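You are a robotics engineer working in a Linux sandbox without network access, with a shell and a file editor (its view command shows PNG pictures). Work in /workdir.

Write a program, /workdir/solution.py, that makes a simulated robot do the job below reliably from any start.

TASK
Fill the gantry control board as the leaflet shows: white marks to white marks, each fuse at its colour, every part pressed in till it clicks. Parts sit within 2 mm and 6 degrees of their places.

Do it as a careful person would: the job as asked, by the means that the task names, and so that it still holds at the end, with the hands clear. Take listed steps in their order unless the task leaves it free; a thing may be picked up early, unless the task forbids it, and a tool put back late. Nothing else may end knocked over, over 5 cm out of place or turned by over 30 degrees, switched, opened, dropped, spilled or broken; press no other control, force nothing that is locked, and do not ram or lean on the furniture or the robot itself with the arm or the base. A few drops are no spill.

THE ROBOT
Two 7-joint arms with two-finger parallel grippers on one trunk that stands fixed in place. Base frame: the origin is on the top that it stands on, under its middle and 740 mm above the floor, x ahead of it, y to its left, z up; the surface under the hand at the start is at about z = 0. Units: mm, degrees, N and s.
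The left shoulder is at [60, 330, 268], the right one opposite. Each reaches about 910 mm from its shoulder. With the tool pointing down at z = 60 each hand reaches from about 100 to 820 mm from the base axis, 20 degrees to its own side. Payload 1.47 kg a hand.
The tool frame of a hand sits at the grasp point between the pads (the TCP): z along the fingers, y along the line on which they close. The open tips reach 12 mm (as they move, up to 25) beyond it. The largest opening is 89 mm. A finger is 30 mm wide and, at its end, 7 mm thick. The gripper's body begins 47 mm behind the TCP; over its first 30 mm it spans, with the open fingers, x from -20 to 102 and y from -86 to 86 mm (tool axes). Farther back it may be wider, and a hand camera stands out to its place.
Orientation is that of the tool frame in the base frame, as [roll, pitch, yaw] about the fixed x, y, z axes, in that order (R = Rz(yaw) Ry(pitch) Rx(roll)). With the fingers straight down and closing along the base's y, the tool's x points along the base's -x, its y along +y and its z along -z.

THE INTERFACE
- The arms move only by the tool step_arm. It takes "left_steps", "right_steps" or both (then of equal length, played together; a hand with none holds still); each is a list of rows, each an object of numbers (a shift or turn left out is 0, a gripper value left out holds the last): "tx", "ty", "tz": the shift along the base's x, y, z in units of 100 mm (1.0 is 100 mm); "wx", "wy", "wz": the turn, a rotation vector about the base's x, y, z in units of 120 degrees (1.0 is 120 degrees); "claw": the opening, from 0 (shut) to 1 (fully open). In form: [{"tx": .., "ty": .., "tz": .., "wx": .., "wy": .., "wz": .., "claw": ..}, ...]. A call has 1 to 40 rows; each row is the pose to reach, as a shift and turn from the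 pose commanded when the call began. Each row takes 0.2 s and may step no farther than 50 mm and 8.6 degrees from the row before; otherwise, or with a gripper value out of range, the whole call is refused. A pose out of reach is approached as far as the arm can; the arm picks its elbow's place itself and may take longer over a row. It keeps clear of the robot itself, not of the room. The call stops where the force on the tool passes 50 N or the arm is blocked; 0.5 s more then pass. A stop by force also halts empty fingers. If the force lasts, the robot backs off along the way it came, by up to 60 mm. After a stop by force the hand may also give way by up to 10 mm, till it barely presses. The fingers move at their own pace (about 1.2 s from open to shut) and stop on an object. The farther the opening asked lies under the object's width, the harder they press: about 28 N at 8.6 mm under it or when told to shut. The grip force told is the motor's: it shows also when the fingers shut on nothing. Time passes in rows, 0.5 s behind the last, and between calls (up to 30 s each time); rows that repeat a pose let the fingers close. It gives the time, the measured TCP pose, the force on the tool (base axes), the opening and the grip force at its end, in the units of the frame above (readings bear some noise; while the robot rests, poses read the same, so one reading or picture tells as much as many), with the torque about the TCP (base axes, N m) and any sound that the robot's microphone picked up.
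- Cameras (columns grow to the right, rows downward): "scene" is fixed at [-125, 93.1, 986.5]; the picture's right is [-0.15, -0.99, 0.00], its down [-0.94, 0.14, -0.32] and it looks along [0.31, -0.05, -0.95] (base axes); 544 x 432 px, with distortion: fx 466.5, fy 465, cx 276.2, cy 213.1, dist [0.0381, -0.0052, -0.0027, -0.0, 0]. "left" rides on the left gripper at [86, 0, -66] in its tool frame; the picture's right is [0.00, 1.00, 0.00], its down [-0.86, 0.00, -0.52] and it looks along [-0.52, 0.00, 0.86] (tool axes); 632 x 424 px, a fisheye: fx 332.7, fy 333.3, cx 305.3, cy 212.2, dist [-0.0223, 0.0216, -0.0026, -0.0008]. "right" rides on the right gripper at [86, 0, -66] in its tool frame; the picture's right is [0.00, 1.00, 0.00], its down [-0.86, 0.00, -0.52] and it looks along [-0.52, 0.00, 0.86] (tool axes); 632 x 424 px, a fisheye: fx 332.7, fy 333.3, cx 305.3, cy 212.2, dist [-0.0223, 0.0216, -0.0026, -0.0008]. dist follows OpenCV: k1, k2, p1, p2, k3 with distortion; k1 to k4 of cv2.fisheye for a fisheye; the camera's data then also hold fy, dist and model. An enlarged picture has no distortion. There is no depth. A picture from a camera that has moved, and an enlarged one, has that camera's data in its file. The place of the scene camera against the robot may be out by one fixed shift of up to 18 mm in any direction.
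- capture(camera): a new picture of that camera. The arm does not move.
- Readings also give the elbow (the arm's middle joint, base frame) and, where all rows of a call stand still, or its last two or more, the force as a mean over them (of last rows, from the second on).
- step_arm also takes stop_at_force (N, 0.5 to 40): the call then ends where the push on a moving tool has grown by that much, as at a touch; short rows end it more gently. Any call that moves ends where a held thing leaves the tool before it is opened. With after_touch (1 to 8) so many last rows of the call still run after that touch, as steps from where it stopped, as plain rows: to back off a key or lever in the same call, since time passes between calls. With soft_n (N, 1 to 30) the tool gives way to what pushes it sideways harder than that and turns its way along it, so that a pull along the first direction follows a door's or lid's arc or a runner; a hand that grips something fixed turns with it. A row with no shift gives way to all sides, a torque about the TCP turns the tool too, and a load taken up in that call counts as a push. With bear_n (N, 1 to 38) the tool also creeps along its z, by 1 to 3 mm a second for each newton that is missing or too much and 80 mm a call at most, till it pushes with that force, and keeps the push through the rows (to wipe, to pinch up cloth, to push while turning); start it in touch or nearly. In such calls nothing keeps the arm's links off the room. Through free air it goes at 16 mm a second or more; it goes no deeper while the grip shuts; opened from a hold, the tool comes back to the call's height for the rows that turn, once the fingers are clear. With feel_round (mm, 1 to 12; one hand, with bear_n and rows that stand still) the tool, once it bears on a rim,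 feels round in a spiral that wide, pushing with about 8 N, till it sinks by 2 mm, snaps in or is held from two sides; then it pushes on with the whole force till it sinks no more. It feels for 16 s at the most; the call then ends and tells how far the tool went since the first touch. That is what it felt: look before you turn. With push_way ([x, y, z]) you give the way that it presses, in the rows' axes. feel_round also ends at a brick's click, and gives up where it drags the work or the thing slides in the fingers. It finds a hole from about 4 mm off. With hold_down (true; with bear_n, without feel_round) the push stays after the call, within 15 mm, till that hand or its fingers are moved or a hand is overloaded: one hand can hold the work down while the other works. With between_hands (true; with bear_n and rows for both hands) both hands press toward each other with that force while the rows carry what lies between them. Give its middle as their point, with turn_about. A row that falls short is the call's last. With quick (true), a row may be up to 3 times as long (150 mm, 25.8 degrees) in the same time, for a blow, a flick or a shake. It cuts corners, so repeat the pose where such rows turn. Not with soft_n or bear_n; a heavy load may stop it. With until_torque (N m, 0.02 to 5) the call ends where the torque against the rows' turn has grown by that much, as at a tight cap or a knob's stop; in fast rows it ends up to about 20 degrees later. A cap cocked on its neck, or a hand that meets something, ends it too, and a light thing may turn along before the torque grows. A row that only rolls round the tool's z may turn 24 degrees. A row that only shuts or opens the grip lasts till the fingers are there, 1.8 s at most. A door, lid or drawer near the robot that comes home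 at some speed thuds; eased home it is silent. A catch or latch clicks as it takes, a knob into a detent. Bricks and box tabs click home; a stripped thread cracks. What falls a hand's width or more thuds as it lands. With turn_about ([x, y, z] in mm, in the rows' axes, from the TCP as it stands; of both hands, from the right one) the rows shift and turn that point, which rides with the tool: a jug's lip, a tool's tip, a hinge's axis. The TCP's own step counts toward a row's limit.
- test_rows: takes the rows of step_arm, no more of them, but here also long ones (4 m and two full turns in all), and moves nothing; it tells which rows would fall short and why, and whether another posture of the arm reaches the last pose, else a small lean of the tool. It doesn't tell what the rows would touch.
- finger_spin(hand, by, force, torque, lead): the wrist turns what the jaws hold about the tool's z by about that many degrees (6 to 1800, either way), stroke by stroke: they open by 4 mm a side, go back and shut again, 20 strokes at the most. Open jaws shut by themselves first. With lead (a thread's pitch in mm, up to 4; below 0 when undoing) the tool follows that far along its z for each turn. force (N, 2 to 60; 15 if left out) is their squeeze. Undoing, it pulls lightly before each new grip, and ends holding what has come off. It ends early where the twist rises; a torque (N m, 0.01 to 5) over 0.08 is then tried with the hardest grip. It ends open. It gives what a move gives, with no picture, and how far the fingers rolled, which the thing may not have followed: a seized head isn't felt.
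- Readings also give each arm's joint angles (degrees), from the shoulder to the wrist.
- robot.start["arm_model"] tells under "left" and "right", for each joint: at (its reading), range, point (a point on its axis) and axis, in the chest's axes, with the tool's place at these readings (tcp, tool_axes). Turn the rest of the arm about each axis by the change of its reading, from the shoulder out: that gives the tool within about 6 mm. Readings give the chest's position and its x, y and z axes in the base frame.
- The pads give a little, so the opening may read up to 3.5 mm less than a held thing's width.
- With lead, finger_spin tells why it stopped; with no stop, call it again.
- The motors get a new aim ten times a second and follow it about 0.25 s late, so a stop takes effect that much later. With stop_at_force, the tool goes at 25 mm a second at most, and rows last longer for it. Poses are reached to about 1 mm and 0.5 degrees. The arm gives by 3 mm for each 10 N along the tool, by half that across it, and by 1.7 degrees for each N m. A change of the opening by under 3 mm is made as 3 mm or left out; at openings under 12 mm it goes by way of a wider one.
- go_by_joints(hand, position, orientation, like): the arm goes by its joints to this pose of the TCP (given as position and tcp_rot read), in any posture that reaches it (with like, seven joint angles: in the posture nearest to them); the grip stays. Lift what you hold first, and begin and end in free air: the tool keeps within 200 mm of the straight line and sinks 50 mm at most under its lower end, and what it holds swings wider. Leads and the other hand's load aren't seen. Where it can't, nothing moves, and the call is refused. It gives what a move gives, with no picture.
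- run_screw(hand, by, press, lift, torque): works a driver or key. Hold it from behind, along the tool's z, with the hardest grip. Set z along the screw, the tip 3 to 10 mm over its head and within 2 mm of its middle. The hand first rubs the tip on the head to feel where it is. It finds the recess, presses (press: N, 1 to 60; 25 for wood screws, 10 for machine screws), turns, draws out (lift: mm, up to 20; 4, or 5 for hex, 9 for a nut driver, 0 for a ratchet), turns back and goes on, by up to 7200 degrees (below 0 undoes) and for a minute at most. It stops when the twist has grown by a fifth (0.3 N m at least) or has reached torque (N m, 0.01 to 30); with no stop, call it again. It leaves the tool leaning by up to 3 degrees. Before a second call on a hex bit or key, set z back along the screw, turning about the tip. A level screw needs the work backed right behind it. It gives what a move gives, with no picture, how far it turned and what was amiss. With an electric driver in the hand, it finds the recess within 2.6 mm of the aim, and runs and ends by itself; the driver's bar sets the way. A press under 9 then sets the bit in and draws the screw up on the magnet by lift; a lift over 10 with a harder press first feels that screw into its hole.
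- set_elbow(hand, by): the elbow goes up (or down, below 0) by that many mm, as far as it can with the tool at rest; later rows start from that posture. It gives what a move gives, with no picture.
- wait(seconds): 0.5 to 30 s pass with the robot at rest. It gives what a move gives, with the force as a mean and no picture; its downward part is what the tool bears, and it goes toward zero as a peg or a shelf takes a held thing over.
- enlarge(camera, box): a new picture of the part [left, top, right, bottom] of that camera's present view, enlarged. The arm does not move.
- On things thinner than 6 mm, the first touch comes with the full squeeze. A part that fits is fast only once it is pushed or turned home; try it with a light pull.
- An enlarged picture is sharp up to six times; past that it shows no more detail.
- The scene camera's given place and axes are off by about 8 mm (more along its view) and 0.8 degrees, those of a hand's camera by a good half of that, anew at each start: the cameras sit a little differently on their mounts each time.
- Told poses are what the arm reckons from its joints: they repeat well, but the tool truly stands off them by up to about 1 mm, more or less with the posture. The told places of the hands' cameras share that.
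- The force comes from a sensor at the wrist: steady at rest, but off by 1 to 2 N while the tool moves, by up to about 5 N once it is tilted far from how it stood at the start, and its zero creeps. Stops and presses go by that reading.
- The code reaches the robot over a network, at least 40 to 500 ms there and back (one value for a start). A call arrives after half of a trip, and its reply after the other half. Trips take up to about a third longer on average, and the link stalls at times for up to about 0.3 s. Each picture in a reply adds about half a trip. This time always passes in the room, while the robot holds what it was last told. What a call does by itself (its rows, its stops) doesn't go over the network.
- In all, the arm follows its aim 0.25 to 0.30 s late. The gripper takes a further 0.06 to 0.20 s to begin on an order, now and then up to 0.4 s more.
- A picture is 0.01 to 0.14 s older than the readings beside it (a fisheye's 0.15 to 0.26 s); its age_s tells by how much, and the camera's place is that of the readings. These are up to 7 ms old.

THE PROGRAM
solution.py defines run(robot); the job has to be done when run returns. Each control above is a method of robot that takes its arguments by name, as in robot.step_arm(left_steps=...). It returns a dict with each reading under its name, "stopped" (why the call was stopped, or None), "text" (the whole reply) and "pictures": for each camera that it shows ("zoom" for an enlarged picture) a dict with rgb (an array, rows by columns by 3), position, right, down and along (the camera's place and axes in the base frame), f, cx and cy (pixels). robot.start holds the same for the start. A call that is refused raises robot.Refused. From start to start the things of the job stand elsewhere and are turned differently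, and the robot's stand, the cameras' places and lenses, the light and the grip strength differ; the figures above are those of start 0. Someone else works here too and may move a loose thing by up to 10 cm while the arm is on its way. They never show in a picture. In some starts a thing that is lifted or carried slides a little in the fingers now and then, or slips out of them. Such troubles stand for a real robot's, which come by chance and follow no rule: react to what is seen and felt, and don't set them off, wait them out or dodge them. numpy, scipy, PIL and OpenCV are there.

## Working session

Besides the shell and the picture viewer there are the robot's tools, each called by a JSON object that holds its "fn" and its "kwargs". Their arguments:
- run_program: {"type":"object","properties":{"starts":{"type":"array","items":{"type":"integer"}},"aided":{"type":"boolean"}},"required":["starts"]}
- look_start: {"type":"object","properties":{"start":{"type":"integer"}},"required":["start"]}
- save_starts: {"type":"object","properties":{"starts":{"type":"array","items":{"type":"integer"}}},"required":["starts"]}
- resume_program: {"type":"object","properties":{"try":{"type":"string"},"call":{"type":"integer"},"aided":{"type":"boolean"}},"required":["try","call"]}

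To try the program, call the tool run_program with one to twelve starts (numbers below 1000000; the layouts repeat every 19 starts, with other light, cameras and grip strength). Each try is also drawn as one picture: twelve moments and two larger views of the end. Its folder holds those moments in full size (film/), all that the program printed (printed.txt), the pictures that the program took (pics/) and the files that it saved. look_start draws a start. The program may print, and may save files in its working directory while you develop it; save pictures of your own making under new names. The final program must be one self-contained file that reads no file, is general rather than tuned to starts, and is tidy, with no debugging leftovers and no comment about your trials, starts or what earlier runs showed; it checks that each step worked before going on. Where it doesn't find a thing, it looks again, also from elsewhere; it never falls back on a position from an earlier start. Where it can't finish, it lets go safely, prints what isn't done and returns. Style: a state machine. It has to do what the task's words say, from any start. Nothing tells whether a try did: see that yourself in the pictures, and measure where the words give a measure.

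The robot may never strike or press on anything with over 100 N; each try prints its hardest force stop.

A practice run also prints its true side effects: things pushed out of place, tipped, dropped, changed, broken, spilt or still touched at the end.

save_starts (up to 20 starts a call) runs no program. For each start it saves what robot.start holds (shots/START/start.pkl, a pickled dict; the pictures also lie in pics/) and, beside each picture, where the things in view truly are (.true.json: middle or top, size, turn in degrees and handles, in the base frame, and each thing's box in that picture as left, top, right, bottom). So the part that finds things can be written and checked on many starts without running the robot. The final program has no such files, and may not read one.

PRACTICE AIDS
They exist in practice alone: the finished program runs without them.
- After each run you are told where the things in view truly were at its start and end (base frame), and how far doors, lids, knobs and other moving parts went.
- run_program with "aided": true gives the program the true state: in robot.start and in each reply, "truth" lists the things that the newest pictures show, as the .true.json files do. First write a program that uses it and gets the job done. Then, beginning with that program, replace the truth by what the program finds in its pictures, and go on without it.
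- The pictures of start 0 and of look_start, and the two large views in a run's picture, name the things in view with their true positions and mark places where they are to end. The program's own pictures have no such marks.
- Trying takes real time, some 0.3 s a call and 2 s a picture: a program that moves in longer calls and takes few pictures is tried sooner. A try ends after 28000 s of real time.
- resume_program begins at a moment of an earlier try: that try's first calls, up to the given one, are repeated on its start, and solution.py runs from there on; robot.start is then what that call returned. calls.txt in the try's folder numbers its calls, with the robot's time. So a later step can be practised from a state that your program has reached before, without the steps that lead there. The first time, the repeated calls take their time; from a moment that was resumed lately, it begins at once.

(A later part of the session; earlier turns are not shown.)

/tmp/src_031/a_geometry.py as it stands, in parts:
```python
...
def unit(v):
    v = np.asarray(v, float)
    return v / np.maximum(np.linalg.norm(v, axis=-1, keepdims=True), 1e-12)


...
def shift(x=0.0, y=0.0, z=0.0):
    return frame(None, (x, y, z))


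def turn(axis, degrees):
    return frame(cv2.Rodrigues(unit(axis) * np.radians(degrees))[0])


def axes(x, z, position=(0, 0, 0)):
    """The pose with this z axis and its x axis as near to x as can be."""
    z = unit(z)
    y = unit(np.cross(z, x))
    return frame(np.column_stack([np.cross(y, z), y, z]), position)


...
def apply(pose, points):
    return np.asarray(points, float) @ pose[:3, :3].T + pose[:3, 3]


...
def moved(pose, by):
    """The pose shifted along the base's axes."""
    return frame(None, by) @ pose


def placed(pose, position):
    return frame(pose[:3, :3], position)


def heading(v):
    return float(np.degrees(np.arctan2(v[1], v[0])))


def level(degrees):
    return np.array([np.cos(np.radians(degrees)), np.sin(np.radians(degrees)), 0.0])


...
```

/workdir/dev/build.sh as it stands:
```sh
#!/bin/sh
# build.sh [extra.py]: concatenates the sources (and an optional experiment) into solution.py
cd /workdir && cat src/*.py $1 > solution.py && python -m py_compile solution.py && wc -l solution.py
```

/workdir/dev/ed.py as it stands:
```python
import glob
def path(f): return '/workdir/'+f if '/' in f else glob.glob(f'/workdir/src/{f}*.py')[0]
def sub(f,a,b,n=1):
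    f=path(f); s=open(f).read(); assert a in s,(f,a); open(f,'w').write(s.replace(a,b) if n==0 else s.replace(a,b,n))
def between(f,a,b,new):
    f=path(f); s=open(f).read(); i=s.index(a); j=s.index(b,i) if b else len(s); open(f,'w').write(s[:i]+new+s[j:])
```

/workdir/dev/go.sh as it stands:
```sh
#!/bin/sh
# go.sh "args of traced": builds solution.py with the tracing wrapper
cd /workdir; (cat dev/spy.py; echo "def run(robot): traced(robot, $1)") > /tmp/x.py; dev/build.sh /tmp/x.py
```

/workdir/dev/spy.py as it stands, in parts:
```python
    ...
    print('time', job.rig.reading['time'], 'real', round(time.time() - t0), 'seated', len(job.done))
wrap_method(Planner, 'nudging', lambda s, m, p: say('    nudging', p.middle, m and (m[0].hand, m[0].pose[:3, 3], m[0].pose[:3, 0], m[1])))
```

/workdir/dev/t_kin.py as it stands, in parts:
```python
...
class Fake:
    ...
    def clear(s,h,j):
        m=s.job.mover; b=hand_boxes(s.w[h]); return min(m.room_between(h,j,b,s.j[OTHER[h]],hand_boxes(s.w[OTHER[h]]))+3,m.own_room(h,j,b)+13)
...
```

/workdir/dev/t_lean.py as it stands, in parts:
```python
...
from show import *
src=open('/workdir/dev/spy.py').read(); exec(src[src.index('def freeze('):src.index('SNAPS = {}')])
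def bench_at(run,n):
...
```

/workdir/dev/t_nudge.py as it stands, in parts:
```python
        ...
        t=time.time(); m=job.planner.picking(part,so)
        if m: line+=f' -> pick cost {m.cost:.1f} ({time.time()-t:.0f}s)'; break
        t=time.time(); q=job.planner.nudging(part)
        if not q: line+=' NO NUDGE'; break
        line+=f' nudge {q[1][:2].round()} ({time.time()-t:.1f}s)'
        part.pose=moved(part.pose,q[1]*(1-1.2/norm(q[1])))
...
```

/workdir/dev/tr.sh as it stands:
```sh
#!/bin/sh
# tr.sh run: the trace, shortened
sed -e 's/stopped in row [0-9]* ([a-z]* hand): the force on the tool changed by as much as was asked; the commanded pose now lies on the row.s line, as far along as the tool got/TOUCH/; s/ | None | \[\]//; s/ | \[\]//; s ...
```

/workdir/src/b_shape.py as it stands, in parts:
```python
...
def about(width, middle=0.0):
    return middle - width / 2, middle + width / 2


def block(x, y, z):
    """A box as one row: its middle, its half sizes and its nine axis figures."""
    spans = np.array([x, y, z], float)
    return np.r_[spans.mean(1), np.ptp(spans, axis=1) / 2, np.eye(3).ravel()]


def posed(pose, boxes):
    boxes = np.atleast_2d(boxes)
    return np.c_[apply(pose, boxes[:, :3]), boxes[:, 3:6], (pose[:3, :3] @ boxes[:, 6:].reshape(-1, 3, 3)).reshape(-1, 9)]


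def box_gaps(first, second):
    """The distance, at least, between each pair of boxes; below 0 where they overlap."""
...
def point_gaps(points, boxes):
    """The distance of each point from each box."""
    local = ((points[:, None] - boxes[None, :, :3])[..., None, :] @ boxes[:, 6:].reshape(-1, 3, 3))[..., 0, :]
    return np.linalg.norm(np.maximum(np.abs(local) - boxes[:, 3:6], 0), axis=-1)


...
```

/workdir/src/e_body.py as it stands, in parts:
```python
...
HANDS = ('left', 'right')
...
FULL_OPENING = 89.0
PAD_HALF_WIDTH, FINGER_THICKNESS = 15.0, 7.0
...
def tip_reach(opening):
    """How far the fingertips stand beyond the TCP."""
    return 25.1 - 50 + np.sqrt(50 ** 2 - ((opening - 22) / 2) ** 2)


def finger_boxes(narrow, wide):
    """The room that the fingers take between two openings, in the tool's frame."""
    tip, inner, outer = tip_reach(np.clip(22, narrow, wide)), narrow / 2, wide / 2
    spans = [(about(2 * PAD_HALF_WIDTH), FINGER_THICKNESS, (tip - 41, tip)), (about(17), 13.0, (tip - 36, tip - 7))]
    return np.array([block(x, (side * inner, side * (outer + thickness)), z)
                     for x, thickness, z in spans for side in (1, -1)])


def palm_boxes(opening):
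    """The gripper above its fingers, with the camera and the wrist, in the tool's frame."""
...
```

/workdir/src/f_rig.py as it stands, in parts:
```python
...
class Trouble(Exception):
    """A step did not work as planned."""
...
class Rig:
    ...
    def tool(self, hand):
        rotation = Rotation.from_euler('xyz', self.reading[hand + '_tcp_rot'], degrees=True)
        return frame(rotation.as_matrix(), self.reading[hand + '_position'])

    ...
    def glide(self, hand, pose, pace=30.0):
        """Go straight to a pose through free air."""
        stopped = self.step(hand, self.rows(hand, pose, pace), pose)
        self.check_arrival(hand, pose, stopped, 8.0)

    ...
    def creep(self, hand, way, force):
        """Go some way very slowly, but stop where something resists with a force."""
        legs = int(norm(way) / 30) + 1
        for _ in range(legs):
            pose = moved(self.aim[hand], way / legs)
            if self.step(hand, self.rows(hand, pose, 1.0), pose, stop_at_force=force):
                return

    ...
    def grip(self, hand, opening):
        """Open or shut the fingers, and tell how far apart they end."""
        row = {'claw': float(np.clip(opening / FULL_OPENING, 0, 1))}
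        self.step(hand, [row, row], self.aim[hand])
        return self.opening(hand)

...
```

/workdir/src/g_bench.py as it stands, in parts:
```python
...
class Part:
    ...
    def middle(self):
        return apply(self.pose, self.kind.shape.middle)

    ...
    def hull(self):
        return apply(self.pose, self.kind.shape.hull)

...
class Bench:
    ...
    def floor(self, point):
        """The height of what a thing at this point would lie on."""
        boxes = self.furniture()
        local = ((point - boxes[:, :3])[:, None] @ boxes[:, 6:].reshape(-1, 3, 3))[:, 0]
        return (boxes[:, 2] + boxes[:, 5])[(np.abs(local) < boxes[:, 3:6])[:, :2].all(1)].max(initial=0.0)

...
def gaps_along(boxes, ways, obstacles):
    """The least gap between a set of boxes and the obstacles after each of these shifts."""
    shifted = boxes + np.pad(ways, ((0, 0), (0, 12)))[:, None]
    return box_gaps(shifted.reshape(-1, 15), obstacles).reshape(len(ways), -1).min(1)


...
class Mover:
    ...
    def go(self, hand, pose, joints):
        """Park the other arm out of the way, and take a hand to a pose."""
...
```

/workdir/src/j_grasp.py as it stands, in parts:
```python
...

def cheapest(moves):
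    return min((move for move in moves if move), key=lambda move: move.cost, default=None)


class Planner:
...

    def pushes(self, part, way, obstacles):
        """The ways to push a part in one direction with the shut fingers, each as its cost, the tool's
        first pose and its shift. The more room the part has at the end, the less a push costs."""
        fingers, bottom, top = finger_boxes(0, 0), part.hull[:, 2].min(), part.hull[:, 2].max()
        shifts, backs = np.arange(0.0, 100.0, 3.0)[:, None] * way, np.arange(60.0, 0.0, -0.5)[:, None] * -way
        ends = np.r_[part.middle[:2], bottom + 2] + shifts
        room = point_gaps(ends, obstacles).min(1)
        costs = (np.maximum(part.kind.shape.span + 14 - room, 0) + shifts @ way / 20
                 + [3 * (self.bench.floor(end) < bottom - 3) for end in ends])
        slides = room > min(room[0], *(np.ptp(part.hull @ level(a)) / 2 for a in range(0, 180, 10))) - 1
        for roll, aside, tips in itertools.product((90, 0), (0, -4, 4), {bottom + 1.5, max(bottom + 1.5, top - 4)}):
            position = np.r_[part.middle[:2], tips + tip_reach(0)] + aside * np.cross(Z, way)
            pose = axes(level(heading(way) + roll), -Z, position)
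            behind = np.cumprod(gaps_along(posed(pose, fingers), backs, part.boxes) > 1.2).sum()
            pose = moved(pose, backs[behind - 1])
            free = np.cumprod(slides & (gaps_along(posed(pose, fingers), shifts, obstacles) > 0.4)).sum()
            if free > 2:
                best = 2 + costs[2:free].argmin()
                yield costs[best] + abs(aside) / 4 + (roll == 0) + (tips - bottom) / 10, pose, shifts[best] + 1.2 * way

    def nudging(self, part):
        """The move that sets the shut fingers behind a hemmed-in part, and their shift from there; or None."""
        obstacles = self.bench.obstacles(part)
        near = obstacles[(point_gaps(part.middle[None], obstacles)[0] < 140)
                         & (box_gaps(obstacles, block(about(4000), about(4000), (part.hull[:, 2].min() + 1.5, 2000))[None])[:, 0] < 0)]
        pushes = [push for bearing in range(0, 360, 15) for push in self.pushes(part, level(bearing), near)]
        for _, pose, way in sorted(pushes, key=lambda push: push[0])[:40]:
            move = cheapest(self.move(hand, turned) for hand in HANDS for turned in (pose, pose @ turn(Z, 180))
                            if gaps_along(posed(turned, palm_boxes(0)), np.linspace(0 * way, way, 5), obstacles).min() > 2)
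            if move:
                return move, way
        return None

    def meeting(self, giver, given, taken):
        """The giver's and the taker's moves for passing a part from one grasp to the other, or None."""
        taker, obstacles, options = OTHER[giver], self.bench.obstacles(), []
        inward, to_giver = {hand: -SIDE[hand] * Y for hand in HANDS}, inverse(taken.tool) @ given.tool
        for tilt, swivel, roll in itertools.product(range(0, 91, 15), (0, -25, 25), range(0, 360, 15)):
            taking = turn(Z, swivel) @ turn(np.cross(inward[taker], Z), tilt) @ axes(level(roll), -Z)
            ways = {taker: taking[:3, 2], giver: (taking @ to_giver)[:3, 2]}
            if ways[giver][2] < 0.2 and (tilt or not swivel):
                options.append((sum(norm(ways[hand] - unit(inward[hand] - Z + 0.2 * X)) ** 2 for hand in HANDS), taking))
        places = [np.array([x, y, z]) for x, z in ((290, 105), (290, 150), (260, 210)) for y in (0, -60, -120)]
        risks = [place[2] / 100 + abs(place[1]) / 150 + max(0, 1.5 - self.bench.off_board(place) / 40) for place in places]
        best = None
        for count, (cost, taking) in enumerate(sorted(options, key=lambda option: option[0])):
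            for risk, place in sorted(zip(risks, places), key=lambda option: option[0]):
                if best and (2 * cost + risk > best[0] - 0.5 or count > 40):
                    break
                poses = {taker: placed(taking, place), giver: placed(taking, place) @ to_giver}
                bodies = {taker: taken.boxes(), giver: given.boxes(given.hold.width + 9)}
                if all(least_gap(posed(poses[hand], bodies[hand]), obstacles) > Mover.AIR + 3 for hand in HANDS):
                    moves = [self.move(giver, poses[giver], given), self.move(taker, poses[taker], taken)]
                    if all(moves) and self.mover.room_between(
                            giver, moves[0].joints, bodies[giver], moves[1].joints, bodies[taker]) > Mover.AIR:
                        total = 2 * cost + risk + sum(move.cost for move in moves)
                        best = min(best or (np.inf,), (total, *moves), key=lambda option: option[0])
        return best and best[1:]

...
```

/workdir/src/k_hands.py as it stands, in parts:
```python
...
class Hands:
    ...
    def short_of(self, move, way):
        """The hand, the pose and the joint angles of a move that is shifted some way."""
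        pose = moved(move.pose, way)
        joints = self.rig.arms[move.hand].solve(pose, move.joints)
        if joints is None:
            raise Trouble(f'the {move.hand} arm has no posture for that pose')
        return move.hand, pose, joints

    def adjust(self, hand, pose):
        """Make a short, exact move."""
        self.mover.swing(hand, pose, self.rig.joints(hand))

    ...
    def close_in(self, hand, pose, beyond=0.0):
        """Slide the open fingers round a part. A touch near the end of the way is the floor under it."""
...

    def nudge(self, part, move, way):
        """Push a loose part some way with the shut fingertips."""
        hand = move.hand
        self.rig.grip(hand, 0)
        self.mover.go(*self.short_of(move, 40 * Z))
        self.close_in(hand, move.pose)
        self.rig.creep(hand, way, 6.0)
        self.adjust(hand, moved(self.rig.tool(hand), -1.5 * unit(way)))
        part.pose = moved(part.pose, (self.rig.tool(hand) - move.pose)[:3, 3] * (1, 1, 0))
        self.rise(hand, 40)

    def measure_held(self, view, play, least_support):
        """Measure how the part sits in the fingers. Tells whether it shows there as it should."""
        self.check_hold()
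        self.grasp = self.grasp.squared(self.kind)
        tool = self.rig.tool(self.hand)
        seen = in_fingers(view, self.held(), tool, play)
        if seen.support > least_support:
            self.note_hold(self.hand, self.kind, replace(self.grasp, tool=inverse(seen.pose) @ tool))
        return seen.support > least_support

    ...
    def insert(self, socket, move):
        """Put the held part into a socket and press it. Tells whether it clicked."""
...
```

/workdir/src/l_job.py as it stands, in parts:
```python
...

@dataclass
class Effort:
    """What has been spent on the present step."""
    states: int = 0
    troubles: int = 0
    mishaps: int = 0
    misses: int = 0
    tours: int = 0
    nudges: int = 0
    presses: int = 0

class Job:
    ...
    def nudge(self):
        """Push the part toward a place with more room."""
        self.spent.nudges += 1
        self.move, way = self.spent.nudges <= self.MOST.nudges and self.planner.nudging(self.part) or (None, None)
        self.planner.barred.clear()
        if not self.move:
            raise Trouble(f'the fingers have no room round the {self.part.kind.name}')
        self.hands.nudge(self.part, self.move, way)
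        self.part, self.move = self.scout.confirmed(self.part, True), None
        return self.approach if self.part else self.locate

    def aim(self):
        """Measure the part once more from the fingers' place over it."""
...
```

```bash
cd /workdir; dev/tr.sh 035_start41 | grep -v "{} pos" | cut -c1-230 | head -90
```

```text
[S0 c971 t=1481 real=0] approach 10 A
 plan [301.98 51.21 14.72] None
[S1 c971 t=1481 real=1] make_room 10 A
[S2 c971 t=1481 real=1] nudge 10 A
 nudging [301.98 51.21 14.72] ('left', ([330.98, 51.21, 37.37]), ([-1., 0., 0.]), ([-7.2, 0. , 0.]))
 #975 left {'saf': 4.0} pos [331.2, 51.4, 37.5] F [-0.6, 0.8, 0.2] w 0.0 g 22.6
 #976 left {'saf': 6.0} pos [324.2, 52.2, 37.4] F [-0.5, 0.6, 0.1] w 0.0 g 22.8
 inspect [296.5 52.1 14.72] None
[S3 c989 t=1507 real=22] locate 10 A
 inspect [272.61 65.16 14.68] (([273.27, 64.77, 15.59]), ([0., 1., -0.]), 0.54)
[S4 c995 t=1514 real=29] approach 10 A
 plan [273.27 64.77 14.74] None
[S5 c995 t=1514 real=30] make_room 10 A
[S6 c995 t=1514 real=30] nudge 10 A
 nudging [273.27 64.77 14.74] ('left', ([270.01, 37.17, 37.37]), ([0.26, 0.97, 0.]), ([1.86, 6.95, 0.]))
 #999 left {'saf': 4.0} pos [269.9, 37.5, 37.2] F [-0.3, 0.6, 0.0] w 0.0 g 15.5
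 #1000 left {'saf': 6.0} pos [271.6, 44.4, 37.4] F [-0.3, 0.8, -0.2] w 0.0 g 16.2
 inspect [274.85 71. 14.74] (([273.43, 69.42, 14.67]), ([0., 1., -0.]), 0.51)
[S7 c1010 t=1542 real=49] approach 10 A
 plan [273.43 69.42 14.73] None
[S8 c1010 t=1542 real=50] make_room 10 A
[S9 c1010 t=1542 real=50] nudge 10 A
 nudging [273.43 69.42 14.73] ('left', ([270.3 , 42.3 , 37.37]), ([0.26, 0.97, 0.]), ([1.86, 6.95, 0.]))
 #1015 left {'saf': 4.0} pos [270.4, 42.5, 37.6] F [-0.5, 0.5, 0.2] w 0.0 g 15.3
 #1016 left {'saf': 6.0} pos [272.5, 49.4, 37.3] F [-0.8, 0.2, -0.3] w 0.0 g 15.7
 inspect [275.62 75.32 14.73] (([274.67, 73.9 , 14.74]), ([-0., 1., -0.]), 0.54)
[S10 c1026 t=1566 real=66] approach 10 A
 plan [274.67 73.9 14.71] None
[S11 c1026 t=1566 real=67] make_room 10 A
[S12 c1026 t=1566 real=67] nudge 10 A
 nudging [274.67 73.9 14.71] None
 TROUBLE the fingers have no room round the red fuse
[S13 c1026 t=1566 real=69] recover 10 A
[S14 c1026 t=1566 real=69] locate 10 A
 inspect [274.67 73.9 14.71] (([274.31, 74.15, 14.78]), ([0., 1., 0.]), 0.53)
[S15 c1032 t=1577 real=77] approach 10 A
 plan [274.31 74.15 14.71] None
[S16 c1032 t=1577 real=78] make_room 10 A
[S17 c1032 t=1577 real=78] nudge 10 A
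 nudging [274.31 74.15 14.71] None
 TROUBLE the fingers have no room round the red fuse
[S18 c1032 t=1577 real=80] recover 10 A
[S19 c1032 t=1577 real=80] locate 10 A
 inspect [274.31 74.15 14.71] (([274.3 , 73.66, 15.02]), ([0., 1., 0.]), 0.58)
[S20 c1038 t=1587 real=88] approach 10 A
 plan [274.3 73.66 14.71] None
[S21 c1038 t=1587 real=89] make_room 10 A
[S22 c1038 t=1587 real=89] nudge 10 A
 nudging [274.3 73.66 14.71] ('left', ([274.3 , 46.16, 37.37]), ([0., -1., 0.]), ([0. , 7.2, 0.]))
 #1043 left {'saf': 4.0} pos [274.3, 45.7, 37.6] F [-0.6, 0.6, 0.4] w 0.0 g 15.7
 #1044 left {'saf': 6.0} pos [274.0, 52.5, 37.8] F [-0.4, 0.5, 0.2] w 0.0 g 15.5
 inspect [274.5 78. 14.71] (([274.4 , 78.67, 16.16]), ([0., 1., -0.]), 0.36)
[S23 c1053 t=1612 real=104] approach 10 A
 plan [274.4 78.67 14.71] None
[S24 c1053 t=1612 real=105] make_room 10 A
[S25 c1053 t=1612 real=105] nudge 10 A
 nudging [274.4 78.67 14.71] ('left', ([278.4 , 51.67, 37.37]), ([0., -1., 0.]), ([0. , 7.2, 0.]))
 #1057 left {'saf': 4.0} pos [278.6, 51.0, 37.6] F [-0.5, 0.3, 0.5] w 0.0 g 15.4
 #1058 left {'saf': 6.0} pos [278.5, 58.4, 37.6] F [-0.3, 0.5, 0.3] w 0.0 g 15.6
 inspect [274.9 83.2 14.71] (([273.94, 83.71, 17.65]), ([-0.06, 0.98, 0.19]), 0.43)
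[S26 c1067 t=1634 real=120] approach 10 A
 plan [273.94 83.71 15.82] None
[S27 c1067 t=1634 real=121] make_room 10 A
[S28 c1067 t=1634 real=121] nudge 10 A
 TROUBLE the fingers have no room round the red fuse
[S29 c1067 t=1634 real=121] recover 10 A
[S30 c1067 t=1634 real=121] locate 10 A
 inspect [273.94 83.71 15.82] (([274.31, 83.43, 15.74]), ([0., 1., -0.]), 0.53)
[S31 c1073 t=1643 real=128] approach 10 A
 plan [274.31 83.43 14.71] None
[S32 c1073 t=1643 real=129] make_room 10 A
[S33 c1073 t=1643 real=129] nudge 10 A
 TROUBLE the fingers have no room round the red fuse
[S34 c1073 t=1643 real=129] recover 10 A
[S35 c1073 t=1643 real=129] locate 10 A
 inspect [274.31 83.43 14.71] (([274.38, 83.91, 15.85]), ([0.15, 0.98, 0.14]), 0.45)
[S36 c1079 t=1651 real=136] approach 10 A
 plan [274.38 83.91 16.51] None
[S37 c1079 t=1651 real=137] make_room 10 A
[S38 c1079 t=1651 real=137] nudge 10 A
 TROUBLE the fingers have no room round the red fuse
[S39 c1079 t=1651 real=137] recover 10 A
[S40 c1079 t=1651 real=137] locate 10 A
 inspect [274.38 83.91 16.51] (([274.04, 83.43, 15.52]), ([0., 1., 0.]), 0.6)
[S41 c1085 t=1660 real=143] approach 10 A
 plan [274.04 83.43 14.72] None
[S42 c1085 t=1660 real=144] make_room 10 A
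[S43 c1085 t=1660 real=144] nudge 10 A
 TROUBLE the fingers have no room round the red fuse
[S44 c1085 t=1660 real=144] recover 10 A
```

```bash
cd /workdir; dev/tr.sh 035_start41 | grep -E "stopped by|force of|N\)" | head -5; cat > /tmp/e16.py <<'EOF'
import sys; sys.path.insert(0,'/workdir/dev')
from ed import *
between('j',"    def pushes(self","    def meeting(self",'''    def pushes(self, part, way, obstacles):
        """The ways to push a part in one direction, with the shut fingers or with the lower one of
        a tilted hand. The more room the part has at the end, the less a push costs."""
        bottom, top = part.hull[:, 2].min(), part.hull[:, 2].max()
        shifts, backs = np.arange(0.0, 100.0, 3.0)[:, None] * way, np.arange(45.0, 0.0, -0.75)[:, None] * -way
        ends = np.r_[part.middle[:2], bottom + 2] + shifts
        room = point_gaps(ends, obstacles).min(1)
        costs = (np.maximum(part.kind.shape.span + 14 - room, 0) + shifts @ way / 20
                 + [3 * (self.bench.floor(end) < bottom - 3) for end in ends])
        slides = np.cumprod(room > min(room[0], *(np.ptp(part.hull @ level(a)) / 2 for a in range(0, 180, 10))) - 1)
        for tilt, roll, aside, tips in itertools.product((0, -18, 18), (90, 0), (0, -4, 4), {bottom + 2, max(bottom + 2, top - 4)}):
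            opening, pose = FULL_OPENING * (tilt != 0), axes(level(heading(way) + roll), -Z) @ turn(X, tilt)
            tip = apply(pose, (0, np.sign(tilt) * (opening + FINGER_THICKNESS) / 2, tip_reach(opening)))
            pose = placed(pose, np.r_[part.middle[:2], tips + abs(tilt) / 18] + aside * np.cross(Z, way) - tip)
            fingers = posed(pose, finger_boxes(opening, opening))
            back = backs[np.cumprod(gaps_along(fingers, backs, part.boxes) > 1.2).sum() - 1]
            free = np.cumprod(gaps_along(fingers, back + shifts[slides > 0], obstacles) > 0.4).sum()
            if free > 2:
                best = 2 + costs[2:free].argmin()
                cost = costs[best] + abs(tilt) / 12 + (roll == 0) + abs(aside) / 4 + (tips - bottom) / 10
                yield Push(cost, moved(pose, back), shifts[best] + 1.2 * way, opening)

    def nudging(self, part):
        """The best push for a part that is hemmed in, and the move to where it begins; or None."""
        obstacles = self.bench.obstacles(part)
        above = block(about(280, part.middle[0]), about(280, part.middle[1]), (part.hull[:, 2].min() + 1.5, 200))
        near = obstacles[box_gaps(obstacles, above[None])[:, 0] < 0]
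        pushes = [push for bearing in range(0, 360, 15) for push in self.pushes(part, level(bearing), near)]
        for push in sorted(pushes, key=lambda push: push.cost)[:60]:
            steps, palm = np.linspace(0 * push.way, push.way, 5), palm_boxes(push.opening)
            move = cheapest(self.move(hand, pose) for hand in HANDS for pose in (push.pose, push.pose @ turn(Z, 180))
                            if gaps_along(posed(pose, palm), steps, obstacles).min() > 2)
            if move:
                return push, move
        return None

''')
sub('j',"def cheapest(moves):",'''@dataclass
class Push:
    """The tool's first pose, its shift from there and the fingers' opening."""
    cost: float
    pose: np.ndarray
    way: np.ndarray
    opening: float


def cheapest(moves):''')
between('k',"    def nudge(self","    def measure_held(self",'''    def nudge(self, part, push, move):
        """Push a loose part some way with the fingertips."""
        hand = move.hand
        self.rig.grip(hand, push.opening)
        self.mover.go(*self.short_of(move, -40 * move.pose[:3, 2]))
        self.close_in(hand, move.pose)
        self.rig.creep(hand, push.way, 6.0)
        self.adjust(hand, moved(self.rig.tool(hand), -1.5 * unit(push.way)))
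        part.pose = moved(part.pose, (self.rig.tool(hand) - move.pose)[:3, 3] * (1, 1, 0))
        self.rig.glide(hand, self.rig.aim[hand] @ shift(z=-40), 10.0)

''')
between('l',"        self.spent.nudges += 1\n","        self.part, self.move = self.scout.confirmed",'''        if self.spent.nudges == self.MOST.nudges:
            return self.give_up
        self.spent.nudges += 1
        push, self.move = self.planner.nudging(self.part) or (None, None)
        self.planner.barred.clear()
        if not push:
            raise Trouble(f'the fingers have no room round the {self.part.kind.name}')
        self.hands.nudge(self.part, push, self.move)
''')
EOF
python /tmp/e16.py; cd dev; sed -i "s/line+=f' nudge {q\[1\]\[:2\].round()}/q=(q[0],q[0].way); line+=f' nudge {q[1][:2].round()} o{q[0].opening:.0f}/" t_nudge.py; sed -i "s/m and (m\[0\].hand, m\[0\].pose\[:3, 3\], m\[0\].pose\[:3, 0\], m\[1\])/m and (m[1].hand, m[1].pose[:3, 3], m[1].pose[:3, 0], m[1].pose[:3, 2], m[0].way, m[0].opening)/" spy.py
sed -i "s/        if m: line/        if m and count==0: line+=' easy'; break\n        if m: line/" t_nudge.py
(OMP_NUM_THREADS=1 timeout 560 python t_nudge.py 1 80 > /tmp/n1.txt 2>&1 &  OMP_NUM_THREADS=1 timeout 560 python t_nudge.py 2 80 > /tmp/n2.txt 2>&1; wait); cat /tmp/n1.txt /tmp/n2.txt | wc -l; cat /tmp/n1.txt /tmp/n2.txt | grep -i -E "nudge|Error|Trace|File"
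```

```text
160
12 15 A      blue fuse      at [35.  8. 15.] up [0. 1. 0.] nudge [0. 7.] o0 (1.9s) nudge [55.  0.] o89 (1.7s) -> pick cost 14.1 (1s)
 7 20 A      yellow fuse    at [  6. -49.  15.] up [0. 1. 0.] nudge [ -5. -19.] o89 (1.6s) -> pick cost 7.1 (1s)
 1 20 A      yellow fuse    at [22. 81. 22.] up [1. 0. 0.] nudge [ 0. 43.] o89 (3.7s) -> pick cost 6.6 (5s)
 9 10 A      red fuse       at [33. 61. 15.] up [0. 1. 0.] nudge [ 0. 58.] o0 (1.6s) -> pick cost 6.4 (2s)
18 15 A      blue fuse      at [  2. -28.  22.] up [ 0.  0. -1.] nudge [-91.   0.] o89 (4.4s) -> pick cost 7.8 (4s)
15 15 A      blue fuse      at [25. 89. 22.] up [1. 0. 0.] nudge [ 8. 30.] o89 (4.1s) -> pick cost 5.4 (3s)
16 MOTOR Z   terminal block at [30. 95. 19.] up [1. 0. 0.] nudge [ 0. 31.] o0 (2.7s) -> pick cost 8.1 (7s)
13 2200 uF   capacitor      at [41. -8. 21.] up [1. 0. 0.] nudge [-6. 21.] o89 (2.5s) nudge [64.  0.] o89 (2.8s) -> pick cost 5.4 (6s)
15 10 A      red fuse       at [-46. -60.  22.] up [ 0.  0. -1.] nudge [37.  0.] o0 (4.0s) -> pick cost 6.1 (8s)
 6 MOTOR Y   terminal block at [38. 61. 19.] up [-1.  0.  0.] nudge [ 0. 67.] o0 (2.5s) -> pick cost 13.3 (3s)
13 2200 uF   capacitor      at [37.  5. 21.] up [-1.  0.  0.] nudge [-3. 10.] o89 (2.8s) nudge [64.  0.] o89 (3.0s) -> pick cost 12.1 (10s)
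 8 20 A      yellow fuse    at [63. 63. 22.] up [ 0.  0. -1.] nudge [28.  0.] o89 (5.1s) -> pick cost 8.4 (4s)
16 10 A      red fuse       at [ 34. -22.  22.] up [ 0.  0. -1.] nudge [ 38. -66.] o89 (5.0s) -> pick cost 5.8 (8s)
14 15 A      blue fuse      at [ -1. -46.  15.] up [0. 1. 0.] nudge [ -4. -16.] o89 (1.8s) -> pick cost 10.5 (3s)
14 15 A      blue fuse      at [ 46. -34.  15.] up [0. 1. 0.] nudge [-10.   3.] o0 (1.8s) nudge [-7.  0.] o89 (1.6s) nudge [ 7. -2.] o89 (1.9s) nudge [-7.  0.] o0 (1.6s) nudge [ 7. -2.] o89 (1.5s) STUCK
13 15 A      blue fuse      at [34. 75. 22.] up [ 0.  0. -1.] nudge [ 0. 46.] o0 (4.4s) -> pick cost 6.4 (9s)
 7 2200 uF   capacitor      at [33. 58. 21.] up [0. 1. 0.] nudge [ 0. 76.] o0 (2.9s) -> pick cost 4.7 (16s)
 8 15 A      blue fuse      at [40. -6. 22.] up [ 0.  0. -1.] nudge [-11.  19.] o89 (4.5s) -> pick cost 7.2 (3s)
13 2200 uF   capacitor      at [28. 88. 21.] up [ 1.  -0.2  0. ] nudge [ 0. 46.] o0 (2.9s) -> pick cost 9.1 (3s)
 1 2200 uF   capacitor      at [33.  8. 21.] up [-0.  1.  0.] nudge [0. 7.] o0 (3.3s) nudge [67.  0.] o89 (2.9s) -> pick cost 11.8 (7s)
 9 15 A      blue fuse      at [  4. -61.  15.] up [0. 1. 0.] nudge [-5. 19.] o89 (1.7s) -> pick cost 8.4 (2s)
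14 20 A      yellow fuse    at [30. 85. 22.] up [ 0.  0. -1.] nudge [ 0. 34.] o0 (4.5s) -> pick cost 6.1 (9s)
 2 MOTOR Y   terminal block at [ 32. 100.  19.] up [-1.  0.  0.] nudge [ 0. 25.] o0 (3.3s) -> pick cost 9.0 (11s)
13 10 A      red fuse       at [33.  2. 15.] up [0. 1. 0.] nudge [ 0. 13.] o0 (1.5s) nudge [58.  0.] o89 (1.7s) nudge [0. 7.] o0 (3.0s) nudge [0. 7.] o0 (2.9s) nudge [0. 7.] o0 (2.8s) STUCK
11 MOTOR Z   terminal block at [35. 53. 19.] up [-1.  0.  0.] nudge [ 0. 73.] o0 (2.0s) -> pick cost 6.6 (4s)
```

```bash
cd /workdir; dev/go.sh "state=('035_start41',10)"; head -3 runs/035_start41/calls.txt; grep -n "^ *1026" runs/035_start41/calls.txt
```

```text
2703 solution.py
1 1.2 s step_arm
2 2.1 s step_arm
3 4.7 s go_by_joints
1026:1026 1566.2 s enlarge
```

{"fn": "resume_program", "kwargs": {"try": "035_start41", "call": 1026}}

```text
start 41: the program ran to its end; ended at 2017 s after 316 calls; force stops 1, the hardest at 50 N; side effects: none; picture: runs/036_start41/film.png
truly, at the start (base frame, mm): purple stepper driver middle [442.0, 289.0, 12.0], turned -100.0 degrees; green terminal block middle [391.0, 22.0, 12.0], turned -139.0 degrees; purple stepper driver middle [124.0, 221.0, 12.0], turned 46.0 degrees; green terminal block middle [372.0, -113.0, 7.0], turned -177.0 degrees; purple stepper driver middle [183.0, 56.0, 12.0], turned -152.0 degrees; green terminal block middle [382.0, -160.0, 12.0], turned 168.0 degrees; red fuse middle [244.0, 48.0, 15.0], turned 84.0 degrees; blue fuse middle [434.0, -15.0, 3.0], turned -148.0 degrees; yellow fuse middle [237.0, -132.0, 10.0], turned 159.0 degrees; black relay middle [370.0, 276.0, 18.0], turned -155.0 degrees; black relay middle [184.0, 131.0, 18.0], turned 30.0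 degrees; blue processor module middle [28.0, 139.0, 10.0], turned 153.0 degrees; brown capacitor middle [406.0, -267.0, 9.0], turned -91.0 degrees; control board leaflet middle [579.0, 35.0, 133.0], turned -90.0 degrees; dark output flange middle [302.0, 550.0, 26.0], turned -80.0 degrees; pink parts holder middle [215.0, -232.0, 8.0], turned -64.0 degrees
truly, at the end (base frame, mm): purple stepper driver middle [301.0, 77.0, 26.0], turned -90.0 degrees; green terminal block middle [351.0, 125.0, 26.0], turned -90.0 degrees; purple stepper driver middle [301.0, 125.0, 26.0], turned -90.0 degrees; green terminal block middle [351.0, 77.0, 26.0], turned -90.0 degrees; purple stepper driver middle [301.0, 29.0, 26.0], turned -90.0 degrees; green terminal block middle [351.0, 29.0, 26.0], turned -90.0 degrees; red fuse middle [245.0, 26.0, 24.0], turned 90.0 degrees; blue fuse middle [245.0, -4.0, 24.0], turned -90.0 degrees; yellow fuse middle [245.0, -34.0, 24.0], turned -90.0 degrees; black relay middle [247.0, 76.0, 32.0], turned -89.0 degrees; black relay middle [247.0, 128.0, 32.0], turned -89.0 degrees; blue processor module middle [317.0, -58.0, 24.0], turned -90.0 degrees; brown capacitor middle [327.0, -14.0, 34.0], turned -90.0 degrees; pink puzzle piece middle [340.0, -475.0, 16.0], turned 176.0 degrees; dark output flange middle [302.0, 550.0, 26.0], turned -80.0 degrees; white puzzle piece middle [380.0, -368.0, 16.0], turned 96.0 degrees
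All parts are seated.
time 2017.1 real 389 seated 13
```

```bash
cd /workdir; dev/tr.sh 036_start41 | grep -v "{} pos" | cut -c1-200 | head -60
```

```text
[S0 c1026 t=1566 real=0] approach 10 A
 plan [274.67 73.9 14.71] None
[S1 c1026 t=1566 real=1] make_room 10 A
[S2 c1026 t=1566 real=1] nudge 10 A
 nudging [274.67 73.9 14.71] ('left', ([232.79, 46.9 , 41.45]), ([0., 1., 0.]), ([-0.31, 0. , -0.95]), ([0. , 97.2, 0.]), 89.0)
 #1031 left {'saf': 4.0} pos [233.0, 47.4, 41.0] F [-0.6, 0.6, 0.2] w 88.8 g 0.1
 #1032 left {'saf': 6.0} pos [232.5, 71.4, 41.6] F [-0.6, 0.4, 0.4] w 88.8 g 0.1
 #1033 left {'saf': 6.0} pos [233.2, 95.6, 41.9] F [-0.5, 0.6, 0.3] w 88.8 g 0.1
 #1034 left {'saf': 6.0} pos [233.4, 120.5, 42.1] F [-0.4, 0.5, 0.4] w 88.8 g 0.0
 #1035 left {'saf': 6.0} pos [232.5, 144.6, 41.4] F [-0.6, 0.2, 0.0] w 88.8 g 0.1
 inspect [274.58 170.4 14.71] (([276.4 , 163.42, 12.64]), ([0.01, -0.74, -0.68]), 0.61)
[S3 c1043 t=1609 real=32] approach 10 A
 plan [276.4 163.42 13.33] ('left', 11.3, 'hold0 w19 +13 z[0. 0.74 0.68] x[0. -0.68 0.74] tip[0. -1.38 5.23] A20')
[S4 c1046 t=1619 real=41] aim 10 A
 followed#2 red fuse worth 0.67 sup 0.89 moved [0.12 0.66 0.] turned [0.04 -0.5 -0.42]
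[S5 c1048 t=1620 real=43] pick 10 A
 #1051 left {'saf': 4.0} pos [276.1, 167.0, 38.4] F [-0.3, 0.5, 0.5] w 32.1 g 0.0
[S6 c1054 t=1628 real=48] route 10 A
 held#3 red fuse worth 0.64 sup 0.81 moved [0.46 0.15 0.41] turned [0.03 -0.09 -0.03]
[S7 c1056 t=1629 real=49] lay_down 10 A
 #1059 left {'saf': 4.0} pos [290.0, 245.1, 33.8] F [-0.4, 0.4, 1.1] w 18.8 g 27.6 | TOUCH
[S8 c1062 t=1637 real=55] locate 10 A
 inspect [290.2 242.53 8.44] (([290.55, 238.23, 2.24]), ([-0., 1., 0.]), 0.71)
[S9 c1068 t=1644 real=64] approach 10 A
 plan [290.55 238.23 2.72] ('left', 6.9, 'hold0 w19 +13 z[0. -1. -0.] x[0. -0. 1.] tip[0. -2.14 -11.] A18')
[S10 c1071 t=1653 real=71] aim 10 A
 followed#6 red fuse worth 0.83 sup 0.92 moved [-0.36 0.25 0.02] turned [0.07 0.4 -0.01]
[S11 c1073 t=1654 real=73] pick 10 A
 #1076 left {'saf': 4.0} pos [290.9, 224.6, 24.3] F [-0.3, 0.2, 1.2] w 32.1 g 0.1 | TOUCH
[S12 c1080 t=1662 real=78] route 10 A
 held#7 red fuse worth 0.62 sup 0.79 moved [-0. -0.02 -0.] turned [-0.09 0.27 0.39]
 meeting hold0 w19 +13 z[0. -1. -0.01] x[0.01 -0.01 1.] tip[-0.1 -2.55 -10.77] A21 -> hold1 w5.4 +11 z[0. 0. -1.] x[-1. 0. 0.] tip[0. 0. 7.71] A101 [('left', ([289.86, 46.14, 90.72]), ([0. , -0.7 , -0
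[S13 c1082 t=1664 real=80] pass_over 10 A
 REFUSED go_by_joints left it found no way there; n from [290.7 225.1 90.5] [22. -31. 3. 170. 2. 40. 114.] to [289.86 46.14 140.72] [40. -23. 0. 164. 80. 33. -118.]
 followed#8 red fuse worth 0.50 sup 0.95 moved [0.57 -0.93 0.63] turned [0.43 -0.16 -0.36]
 #1093 right {'saf': 4.0} pos [290.4, -0.9, 106.2] F [-0.2, 0.0, 0.2] w 16.0 g 0.1
[S14 c1096 t=1687 real=98] route 10 A
 held#9 red fuse worth 0.26 sup 0.76 moved [-0.07 -0.06 -0.25] turned [-0.01 -0.1 -0.01]
[S15 c1098 t=1688 real=100] insert 10 A
 held#10 red fuse worth 0.24 sup 0.86 moved [0.01 -0.18 -0.07] turned [-0.01 0.02 -0.02]
 goal [244.81 25.45 52.88] from here [-0.06 0.7 -16.42 0.06 -0.14 0.17] hold1 w5.4 +11 z[-0. -0. -1.] x[-1. 0. 0.] tip[-0.22 0.18 7.44] A101
 held#11 red fuse worth 0.19 sup 0.73 moved [0.05 -0.07 -0.01] turned [-0. 0.01 -0.01]
 goal [244.77 25.37 52.99] from here [-0.2 -0.2 -11.41 0.07 -0.12 0.18] hold1 w5.4 +11 z[-0. -0. -1.] x[-1. 0. 0.] tip[-0.17 0.07 7.44] A101
 #1108 right {'bear_n': 28, 'push_way': [-0.0, -0.0, -1.0], 'feel_round': 3} pos [245.6, 26.0, 51.3] F [-0.4, -0.6, 1.9] w 5.2 g 26.2 | stopped in row 3 (right hand): it sank and bears again, or is he
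[S16 c1108 t=1708 real=119] release 10 A
[S17 c1111 t=1710 real=121] verify 10 A
 height#12 0.42024588879592306
[S18 c1113 t=1712 real=122] choose 10 A
[S19 c1113 t=1712 real=122] locate RELAY A
[S20 c1113 t=1712 real=122] approach RELAY A
 plan [181.62 132.34 17.56] ('right', 0.4, 'hold1 w27 +13 z[-0.01 0. -1.] x[-1. 0. 0.01] tip[-0.01 0. 10.07] A394')
[S21 c1116 t=1720 real=127] aim RELAY A
 followed#13 relay worth 0.78 sup 0.94 moved [2.21 -1.69 -0.04] turned [0.06 0.36 0.02]
[S22 c1118 t=1722 real=129] approach RELAY A
 plan [183.83 130.65 17.52] ('right', 0.4, 'hold0 w27 +13 z[0. 0. -1.] x[0. 1. 0.] tip[0. 0. 10.02] A394')
[S23 c1121 t=1730 real=134] aim RELAY A
 followed#14 relay worth 0.74 sup 0.94 moved [0.36 0.03 0.01] turned [0.12 0.01 0.03]
[S24 c1123 t=1731 real=136] pick RELAY A
 #1126 right {'saf': 4.0} pos [183.9, 130.6, 45.1] F [0.1, 0.5, 0.4] w 40.0 g 0.0
[S25 c1129 t=1739 real=141] route RELAY A
```

```bash
cd /workdir; dev/go.sh ""; rm -rf /tmp/src_037; cp -r src /tmp/src_037
```

```text
2703 solution.py
```

{"fn": "run_program", "kwargs": {"starts": [57,58,59,60,62,66,67,68,69,70,74,75]}}

```text
start 57: the program ran to its end; ended at 1013 s after 658 calls; force stops 0; side effects: none; picture: runs/037_start57/film.png
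truly, at the start (base frame, mm): purple stepper driver middle [117.0, 226.0, 12.0], turned -151.0 degrees; green terminal block middle [575.0, -215.0, 12.0], turned 99.0 degrees; purple stepper driver middle [84.0, 151.0, 12.0], turned -47.0 degrees; green terminal block middle [249.0, -136.0, 12.0], turned 177.0 degrees; purple stepper driver middle [259.0, 252.0, 12.0], turned -65.0 degrees; green terminal block middle [399.0, -85.0, 7.0], turned 83.0 degrees; red fuse middle [149.0, -100.0, 3.0], turned 109.0 degrees; blue fuse middle [161.0, -231.0, 3.0], turned 3.0 degrees; yellow fuse middle [466.0, -212.0, 3.0], turned -87.0 degrees; black relay middle [344.0, 241.0, 18.0], turned -160.0 degrees; black relay middle [147.0, 31.0, 18.0], turned 35.0 degrees; blue processor module middle [403.0, -5.0, 10.0], turned -108.0 degrees; brown capacitor middle [410.0, -118.0, 9.0], turned -81.0 degrees; control board leaflet middle [569.0, 52.0, 133.0], turned -90.0 degrees; pink parts holder middle [335.0, -195.0, 8.0], turned -90.0 degrees; white puzzle piece middle [380.0, -368.0, 16.0], turned 96.0 degrees
truly, at the end (base frame, mm): purple stepper driver middle [301.0, 29.0, 26.0], turned -89.0 degrees; green terminal block middle [351.0, 29.0, 26.0], turned -90.0 degrees; purple stepper driver middle [301.0, 125.0, 26.0], turned -90.0 degrees; green terminal block middle [351.0, 125.0, 26.0], turned -90.0 degrees; purple stepper driver middle [301.0, 77.0, 26.0], turned -90.0 degrees; green terminal block middle [351.0, 77.0, 26.0], turned -90.0 degrees; red fuse middle [245.0, 26.0, 24.0], turned -90.0 degrees; blue fuse middle [245.0, -4.0, 24.0], turned 90.0 degrees; yellow fuse middle [245.0, -34.0, 24.0], turned -90.0 degrees; black relay middle [247.0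, 128.0, 32.0], turned -90.0 degrees; black relay middle [247.0, 76.0, 32.0], turned -90.0 degrees; blue processor module middle [317.0, -58.0, 24.0], turned -90.0 degrees; brown capacitor middle [326.0, -14.0, 34.0], turned -90.0 degrees; pink puzzle piece middle [340.0, -475.0, 16.0], turned 176.0 degrees; dark output flange middle [302.0, 550.0, 26.0], turned -80.0 degrees; white puzzle piece middle [380.0, -368.0, 16.0], turned 96.0 degrees
15 A: the blue fuse has shifted in the right hand.
All parts are seated.
time 1012.7 real 1271 seated 13

start 58: the program ran to its end; ended at 2099 s after 1425 calls; force stops 0; side effects: none; picture: runs/037_start58/film.png
truly, at the start (base frame, mm): purple stepper driver middle [491.0, 310.0, 12.0], turned -59.0 degrees; green terminal block middle [263.0, 43.0, 7.0], turned -7.0 degrees; purple stepper driver middle [179.0, 215.0, 12.0], turned 16.0 degrees; green terminal block middle [505.0, 262.0, 12.0], turned 79.0 degrees; purple stepper driver middle [144.0, 394.0, 12.0], turned 19.0 degrees; green terminal block middle [273.0, -142.0, 12.0], turned 102.0 degrees; red fuse middle [219.0, 42.0, 3.0], turned 139.0 degrees; blue fuse middle [294.0, -18.0, 3.0], turned 7.0 degrees; yellow fuse middle [201.0, -121.0, 3.0], turned -80.0 degrees; black relay middle [327.0, 357.0, 18.0], turned 24.0 degrees; black relay middle [325.0, 470.0, 18.0], turned 13.0 degrees; blue processor module middle [224.0, 374.0, 10.0], turned 157.0 degrees; brown capacitor middle [256.0, -31.0, 9.0], turned -1.0 degrees; pink parts holder middle [385.0, -45.0, 8.0], turned -90.0 degrees; control board leaflet middle [630.0, 214.0, 133.0], turned -91.0 degrees; dark output flange middle [352.0, 700.0, 26.0], turned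 -80.0 degrees
truly, at the end (base frame, mm): purple stepper driver middle [351.0, 275.0, 26.0], turned -90.0 degrees; green terminal block middle [401.0, 275.0, 26.0], turned -90.0 degrees; purple stepper driver middle [351.0, 227.0, 26.0], turned -90.0 degrees; green terminal block middle [403.0, 202.0, 27.0], turned -90.0 degrees; purple stepper driver middle [351.0, 179.0, 26.0], turned -90.0 degrees; green terminal block middle [401.0, 227.0, 26.0], turned -90.0 degrees; red fuse middle [295.0, 176.0, 24.0], turned 90.0 degrees; blue fuse middle [295.0, 146.0, 24.0], turned 90.0 degrees; yellow fuse middle [295.0, 116.0, 24.0], turned 90.0 degrees; black relay middle [297.0, 278.0, 32.0], turned -90.0 degrees; black relay middle [297.0, 226.0, 32.0], turned -90.0 degrees; blue processor module middle [367.0, 92.0, 24.0], turned -90.0 degrees; brown capacitor middle [377.0, 136.0, 34.0], turned -90.0 degrees; wooden puzzle frame middle [365.0, -490.0, 9.0], turned -90.0 degrees; pink puzzle piece middle [390.0, -325.0, 16.0], turned 176.0 degrees; red puzzle piece middle [280.0, -330.0, 16.0], turned 10.0 degrees
MOTOR Y: the left hand was stopped (left hand): the held thing left the tool; the commanded pose is now the measured one.
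MOTOR Y: the left hand was stopped (left hand): the held thing left the tool; the commanded pose is now the measured one.
20 A: the left hand was stopped (left hand): the held thing left the tool; the commanded pose is now the measured one.
Not done: MOTOR Z
time 2099.4 real 2550 seated 12

start 59: the program ran to its end; ended at 904 s after 628 calls; force stops 0; side effects: none; picture: runs/037_start59/film.png
truly, at the start (base frame, mm): purple stepper driver middle [358.0, 300.0, 12.0], turned -124.0 degrees; green terminal block middle [140.0, -220.0, 12.0], turned 13.0 degrees; purple stepper driver middle [228.0, 243.0, 12.0], turned 150.0 degrees; green terminal block middle [404.0, -42.0, 12.0], turned 135.0 degrees; purple stepper driver middle [163.0, 160.0, 12.0], turned 71.0 degrees; green terminal block middle [411.0, 86.0, 12.0], turned -14.0 degrees; red fuse middle [230.0, -127.0, 3.0], turned -50.0 degrees; blue fuse middle [364.0, -93.0, 6.0], turned 90.0 degrees; yellow fuse middle [466.0, -203.0, 3.0], turned 54.0 degrees; black relay middle [311.0, 236.0, 18.0], turned -142.0 degrees; black relay middle [297.0, 292.0, 18.0], turned -50.0 degrees; blue processor module middle [337.0, 373.0, 10.0], turned -17.0 degrees; brown capacitor middle [456.0, -258.0, 9.0], turned 26.0 degrees; pink parts holder middle [335.0, -195.0, 8.0], turned -90.0 degrees; control board leaflet middle [576.0, 56.0, 133.0], turned -91.0 degrees; white puzzle piece middle [380.0, -368.0, 16.0], turned 96.0 degrees
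truly, at the end (base frame, mm): purple stepper driver middle [301.0, 77.0, 26.0], turned -90.0 degrees; green terminal block middle [351.0, 29.0, 26.0], turned -90.0 degrees; purple stepper driver middle [301.0, 125.0, 26.0], turned -90.0 degrees; green terminal block middle [351.0, 125.0, 26.0], turned -90.0 degrees; purple stepper driver middle [301.0, 29.0, 26.0], turned -90.0 degrees; green terminal block middle [351.0, 77.0, 26.0], turned -90.0 degrees; red fuse middle [245.0, 26.0, 24.0], turned -90.0 degrees; blue fuse middle [245.0, -4.0, 24.0], turned -90.0 degrees; yellow fuse middle [245.0, -34.0, 24.0], turned -90.0 degrees; black relay middle [247.0, 76.0, 32.0], turned -90.0 degrees; black relay middle [247.0, 128.0, 32.0], turned -90.0 degrees; blue processor module middle [317.0, -58.0, 24.0], turned -90.0 degrees; brown capacitor middle [327.0, -14.0, 34.0], turned -90.0 degrees; pink puzzle piece middle [340.0, -475.0, 16.0], turned 176.0 degrees; dark output flange middle [302.0, 550.0, 26.0], turned -80.0 degrees; white puzzle piece middle [380.0, -368.0, 16.0], turned 96.0 degrees
All parts are seated.
time 904.4 real 1175 seated 13

start 60: the program ran to its end; ended at 1029 s after 640 calls; force stops 0; side effects: none; picture: runs/037_start60/film.png
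truly, at the start (base frame, mm): purple stepper driver middle [441.0, 289.0, 12.0], turned -100.0 degrees; green terminal block middle [391.0, 22.0, 12.0], turned -139.0 degrees; purple stepper driver middle [124.0, 221.0, 12.0], turned 46.0 degrees; green terminal block middle [372.0, -113.0, 7.0], turned -177.0 degrees; purple stepper driver middle [183.0, 56.0, 12.0], turned -152.0 degrees; green terminal block middle [382.0, -160.0, 12.0], turned 168.0 degrees; red fuse middle [244.0, 48.0, 15.0], turned 84.0 degrees; blue fuse middle [434.0, -15.0, 3.0], turned -148.0 degrees; yellow fuse middle [237.0, -132.0, 10.0], turned 159.0 degrees; black relay middle [370.0, 276.0, 18.0], turned -155.0 degrees; black relay middle [184.0, 131.0, 18.0], turned 30.0 degrees; blue processor module middle [28.0, 139.0, 10.0], turned 153.0 degrees; brown capacitor middle [406.0, -267.0, 9.0], turned -91.0 degrees; control board leaflet middle [579.0, 36.0, 133.0], turned -90.0 degrees; pink parts holder middle [216.0, -232.0, 8.0], turned -64.0 degrees; white puzzle piece middle [380.0, -368.0, 16.0], turned 96.0 degrees
truly, at the end (base frame, mm): purple stepper driver middle [301.0, 29.0, 26.0], turned -90.0 degrees; green terminal block middle [351.0, 77.0, 26.0], turned -90.0 degrees; purple stepper driver middle [301.0, 77.0, 26.0], turned -90.0 degrees; green terminal block middle [351.0, 29.0, 26.0], turned -90.0 degrees; purple stepper driver middle [301.0, 125.0, 26.0], turned -90.0 degrees; green terminal block middle [351.0, 125.0, 26.0], turned -90.0 degrees; red fuse middle [245.0, 26.0, 24.0], turned -90.0 degrees; blue fuse middle [245.0, -4.0, 24.0], turned -90.0 degrees; yellow fuse middle [245.0, -34.0, 24.0], turned -90.0 degrees; black relay middle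 [247.0, 76.0, 32.0], turned -90.0 degrees; black relay middle [247.0, 128.0, 32.0], turned -90.0 degrees; blue processor module middle [317.0, -58.0, 25.0], turned -90.0 degrees; brown capacitor middle [327.0, -14.0, 34.0], turned -90.0 degrees; pink puzzle piece middle [340.0, -475.0, 16.0], turned 176.0 degrees; dark output flange middle [302.0, 550.0, 26.0], turned -80.0 degrees; white puzzle piece middle [380.0, -368.0, 16.0], turned 96.0 degrees
All parts are seated.
time 1028.7 real 1259 seated 13

start 62: the program ran to its end; ended at 1185 s after 794 calls; force stops 0; side effects: none; picture: runs/037_start62/film.png
truly, at the start (base frame, mm): purple stepper driver middle [355.0, 313.0, 12.0], turned -16.0 degrees; green terminal block middle [442.0, -41.0, 12.0], turned -24.0 degrees; purple stepper driver middle [193.0, 296.0, 12.0], turned 165.0 degrees; green terminal block middle [201.0, -116.0, 12.0], turned -103.0 degrees; purple stepper driver middle [399.0, -83.0, 12.0], turned 90.0 degrees; green terminal block middle [122.0, 57.0, 12.0], turned -170.0 degrees; red fuse middle [327.0, -95.0, 5.0], turned 90.0 degrees; blue fuse middle [191.0, -156.0, 3.0], turned 145.0 degrees; yellow fuse middle [435.0, -152.0, 3.0], turned -3.0 degrees; black relay middle [418.0, 97.0, 18.0], turned -18.0 degrees; black relay middle [233.0, 235.0, 18.0], turned 97.0 degrees; blue processor module middle [113.0, -18.0, 10.0], turned 125.0 degrees; brown capacitor middle [423.0, 35.0, 9.0], turned -162.0 degrees; pink parts holder middle [388.0, -232.0, 8.0], turned -84.0 degrees; control board leaflet middle [573.0, 78.0, 133.0], turned -92.0 degrees; white puzzle piece middle [380.0, -368.0, 16.0], turned 96.0 degrees
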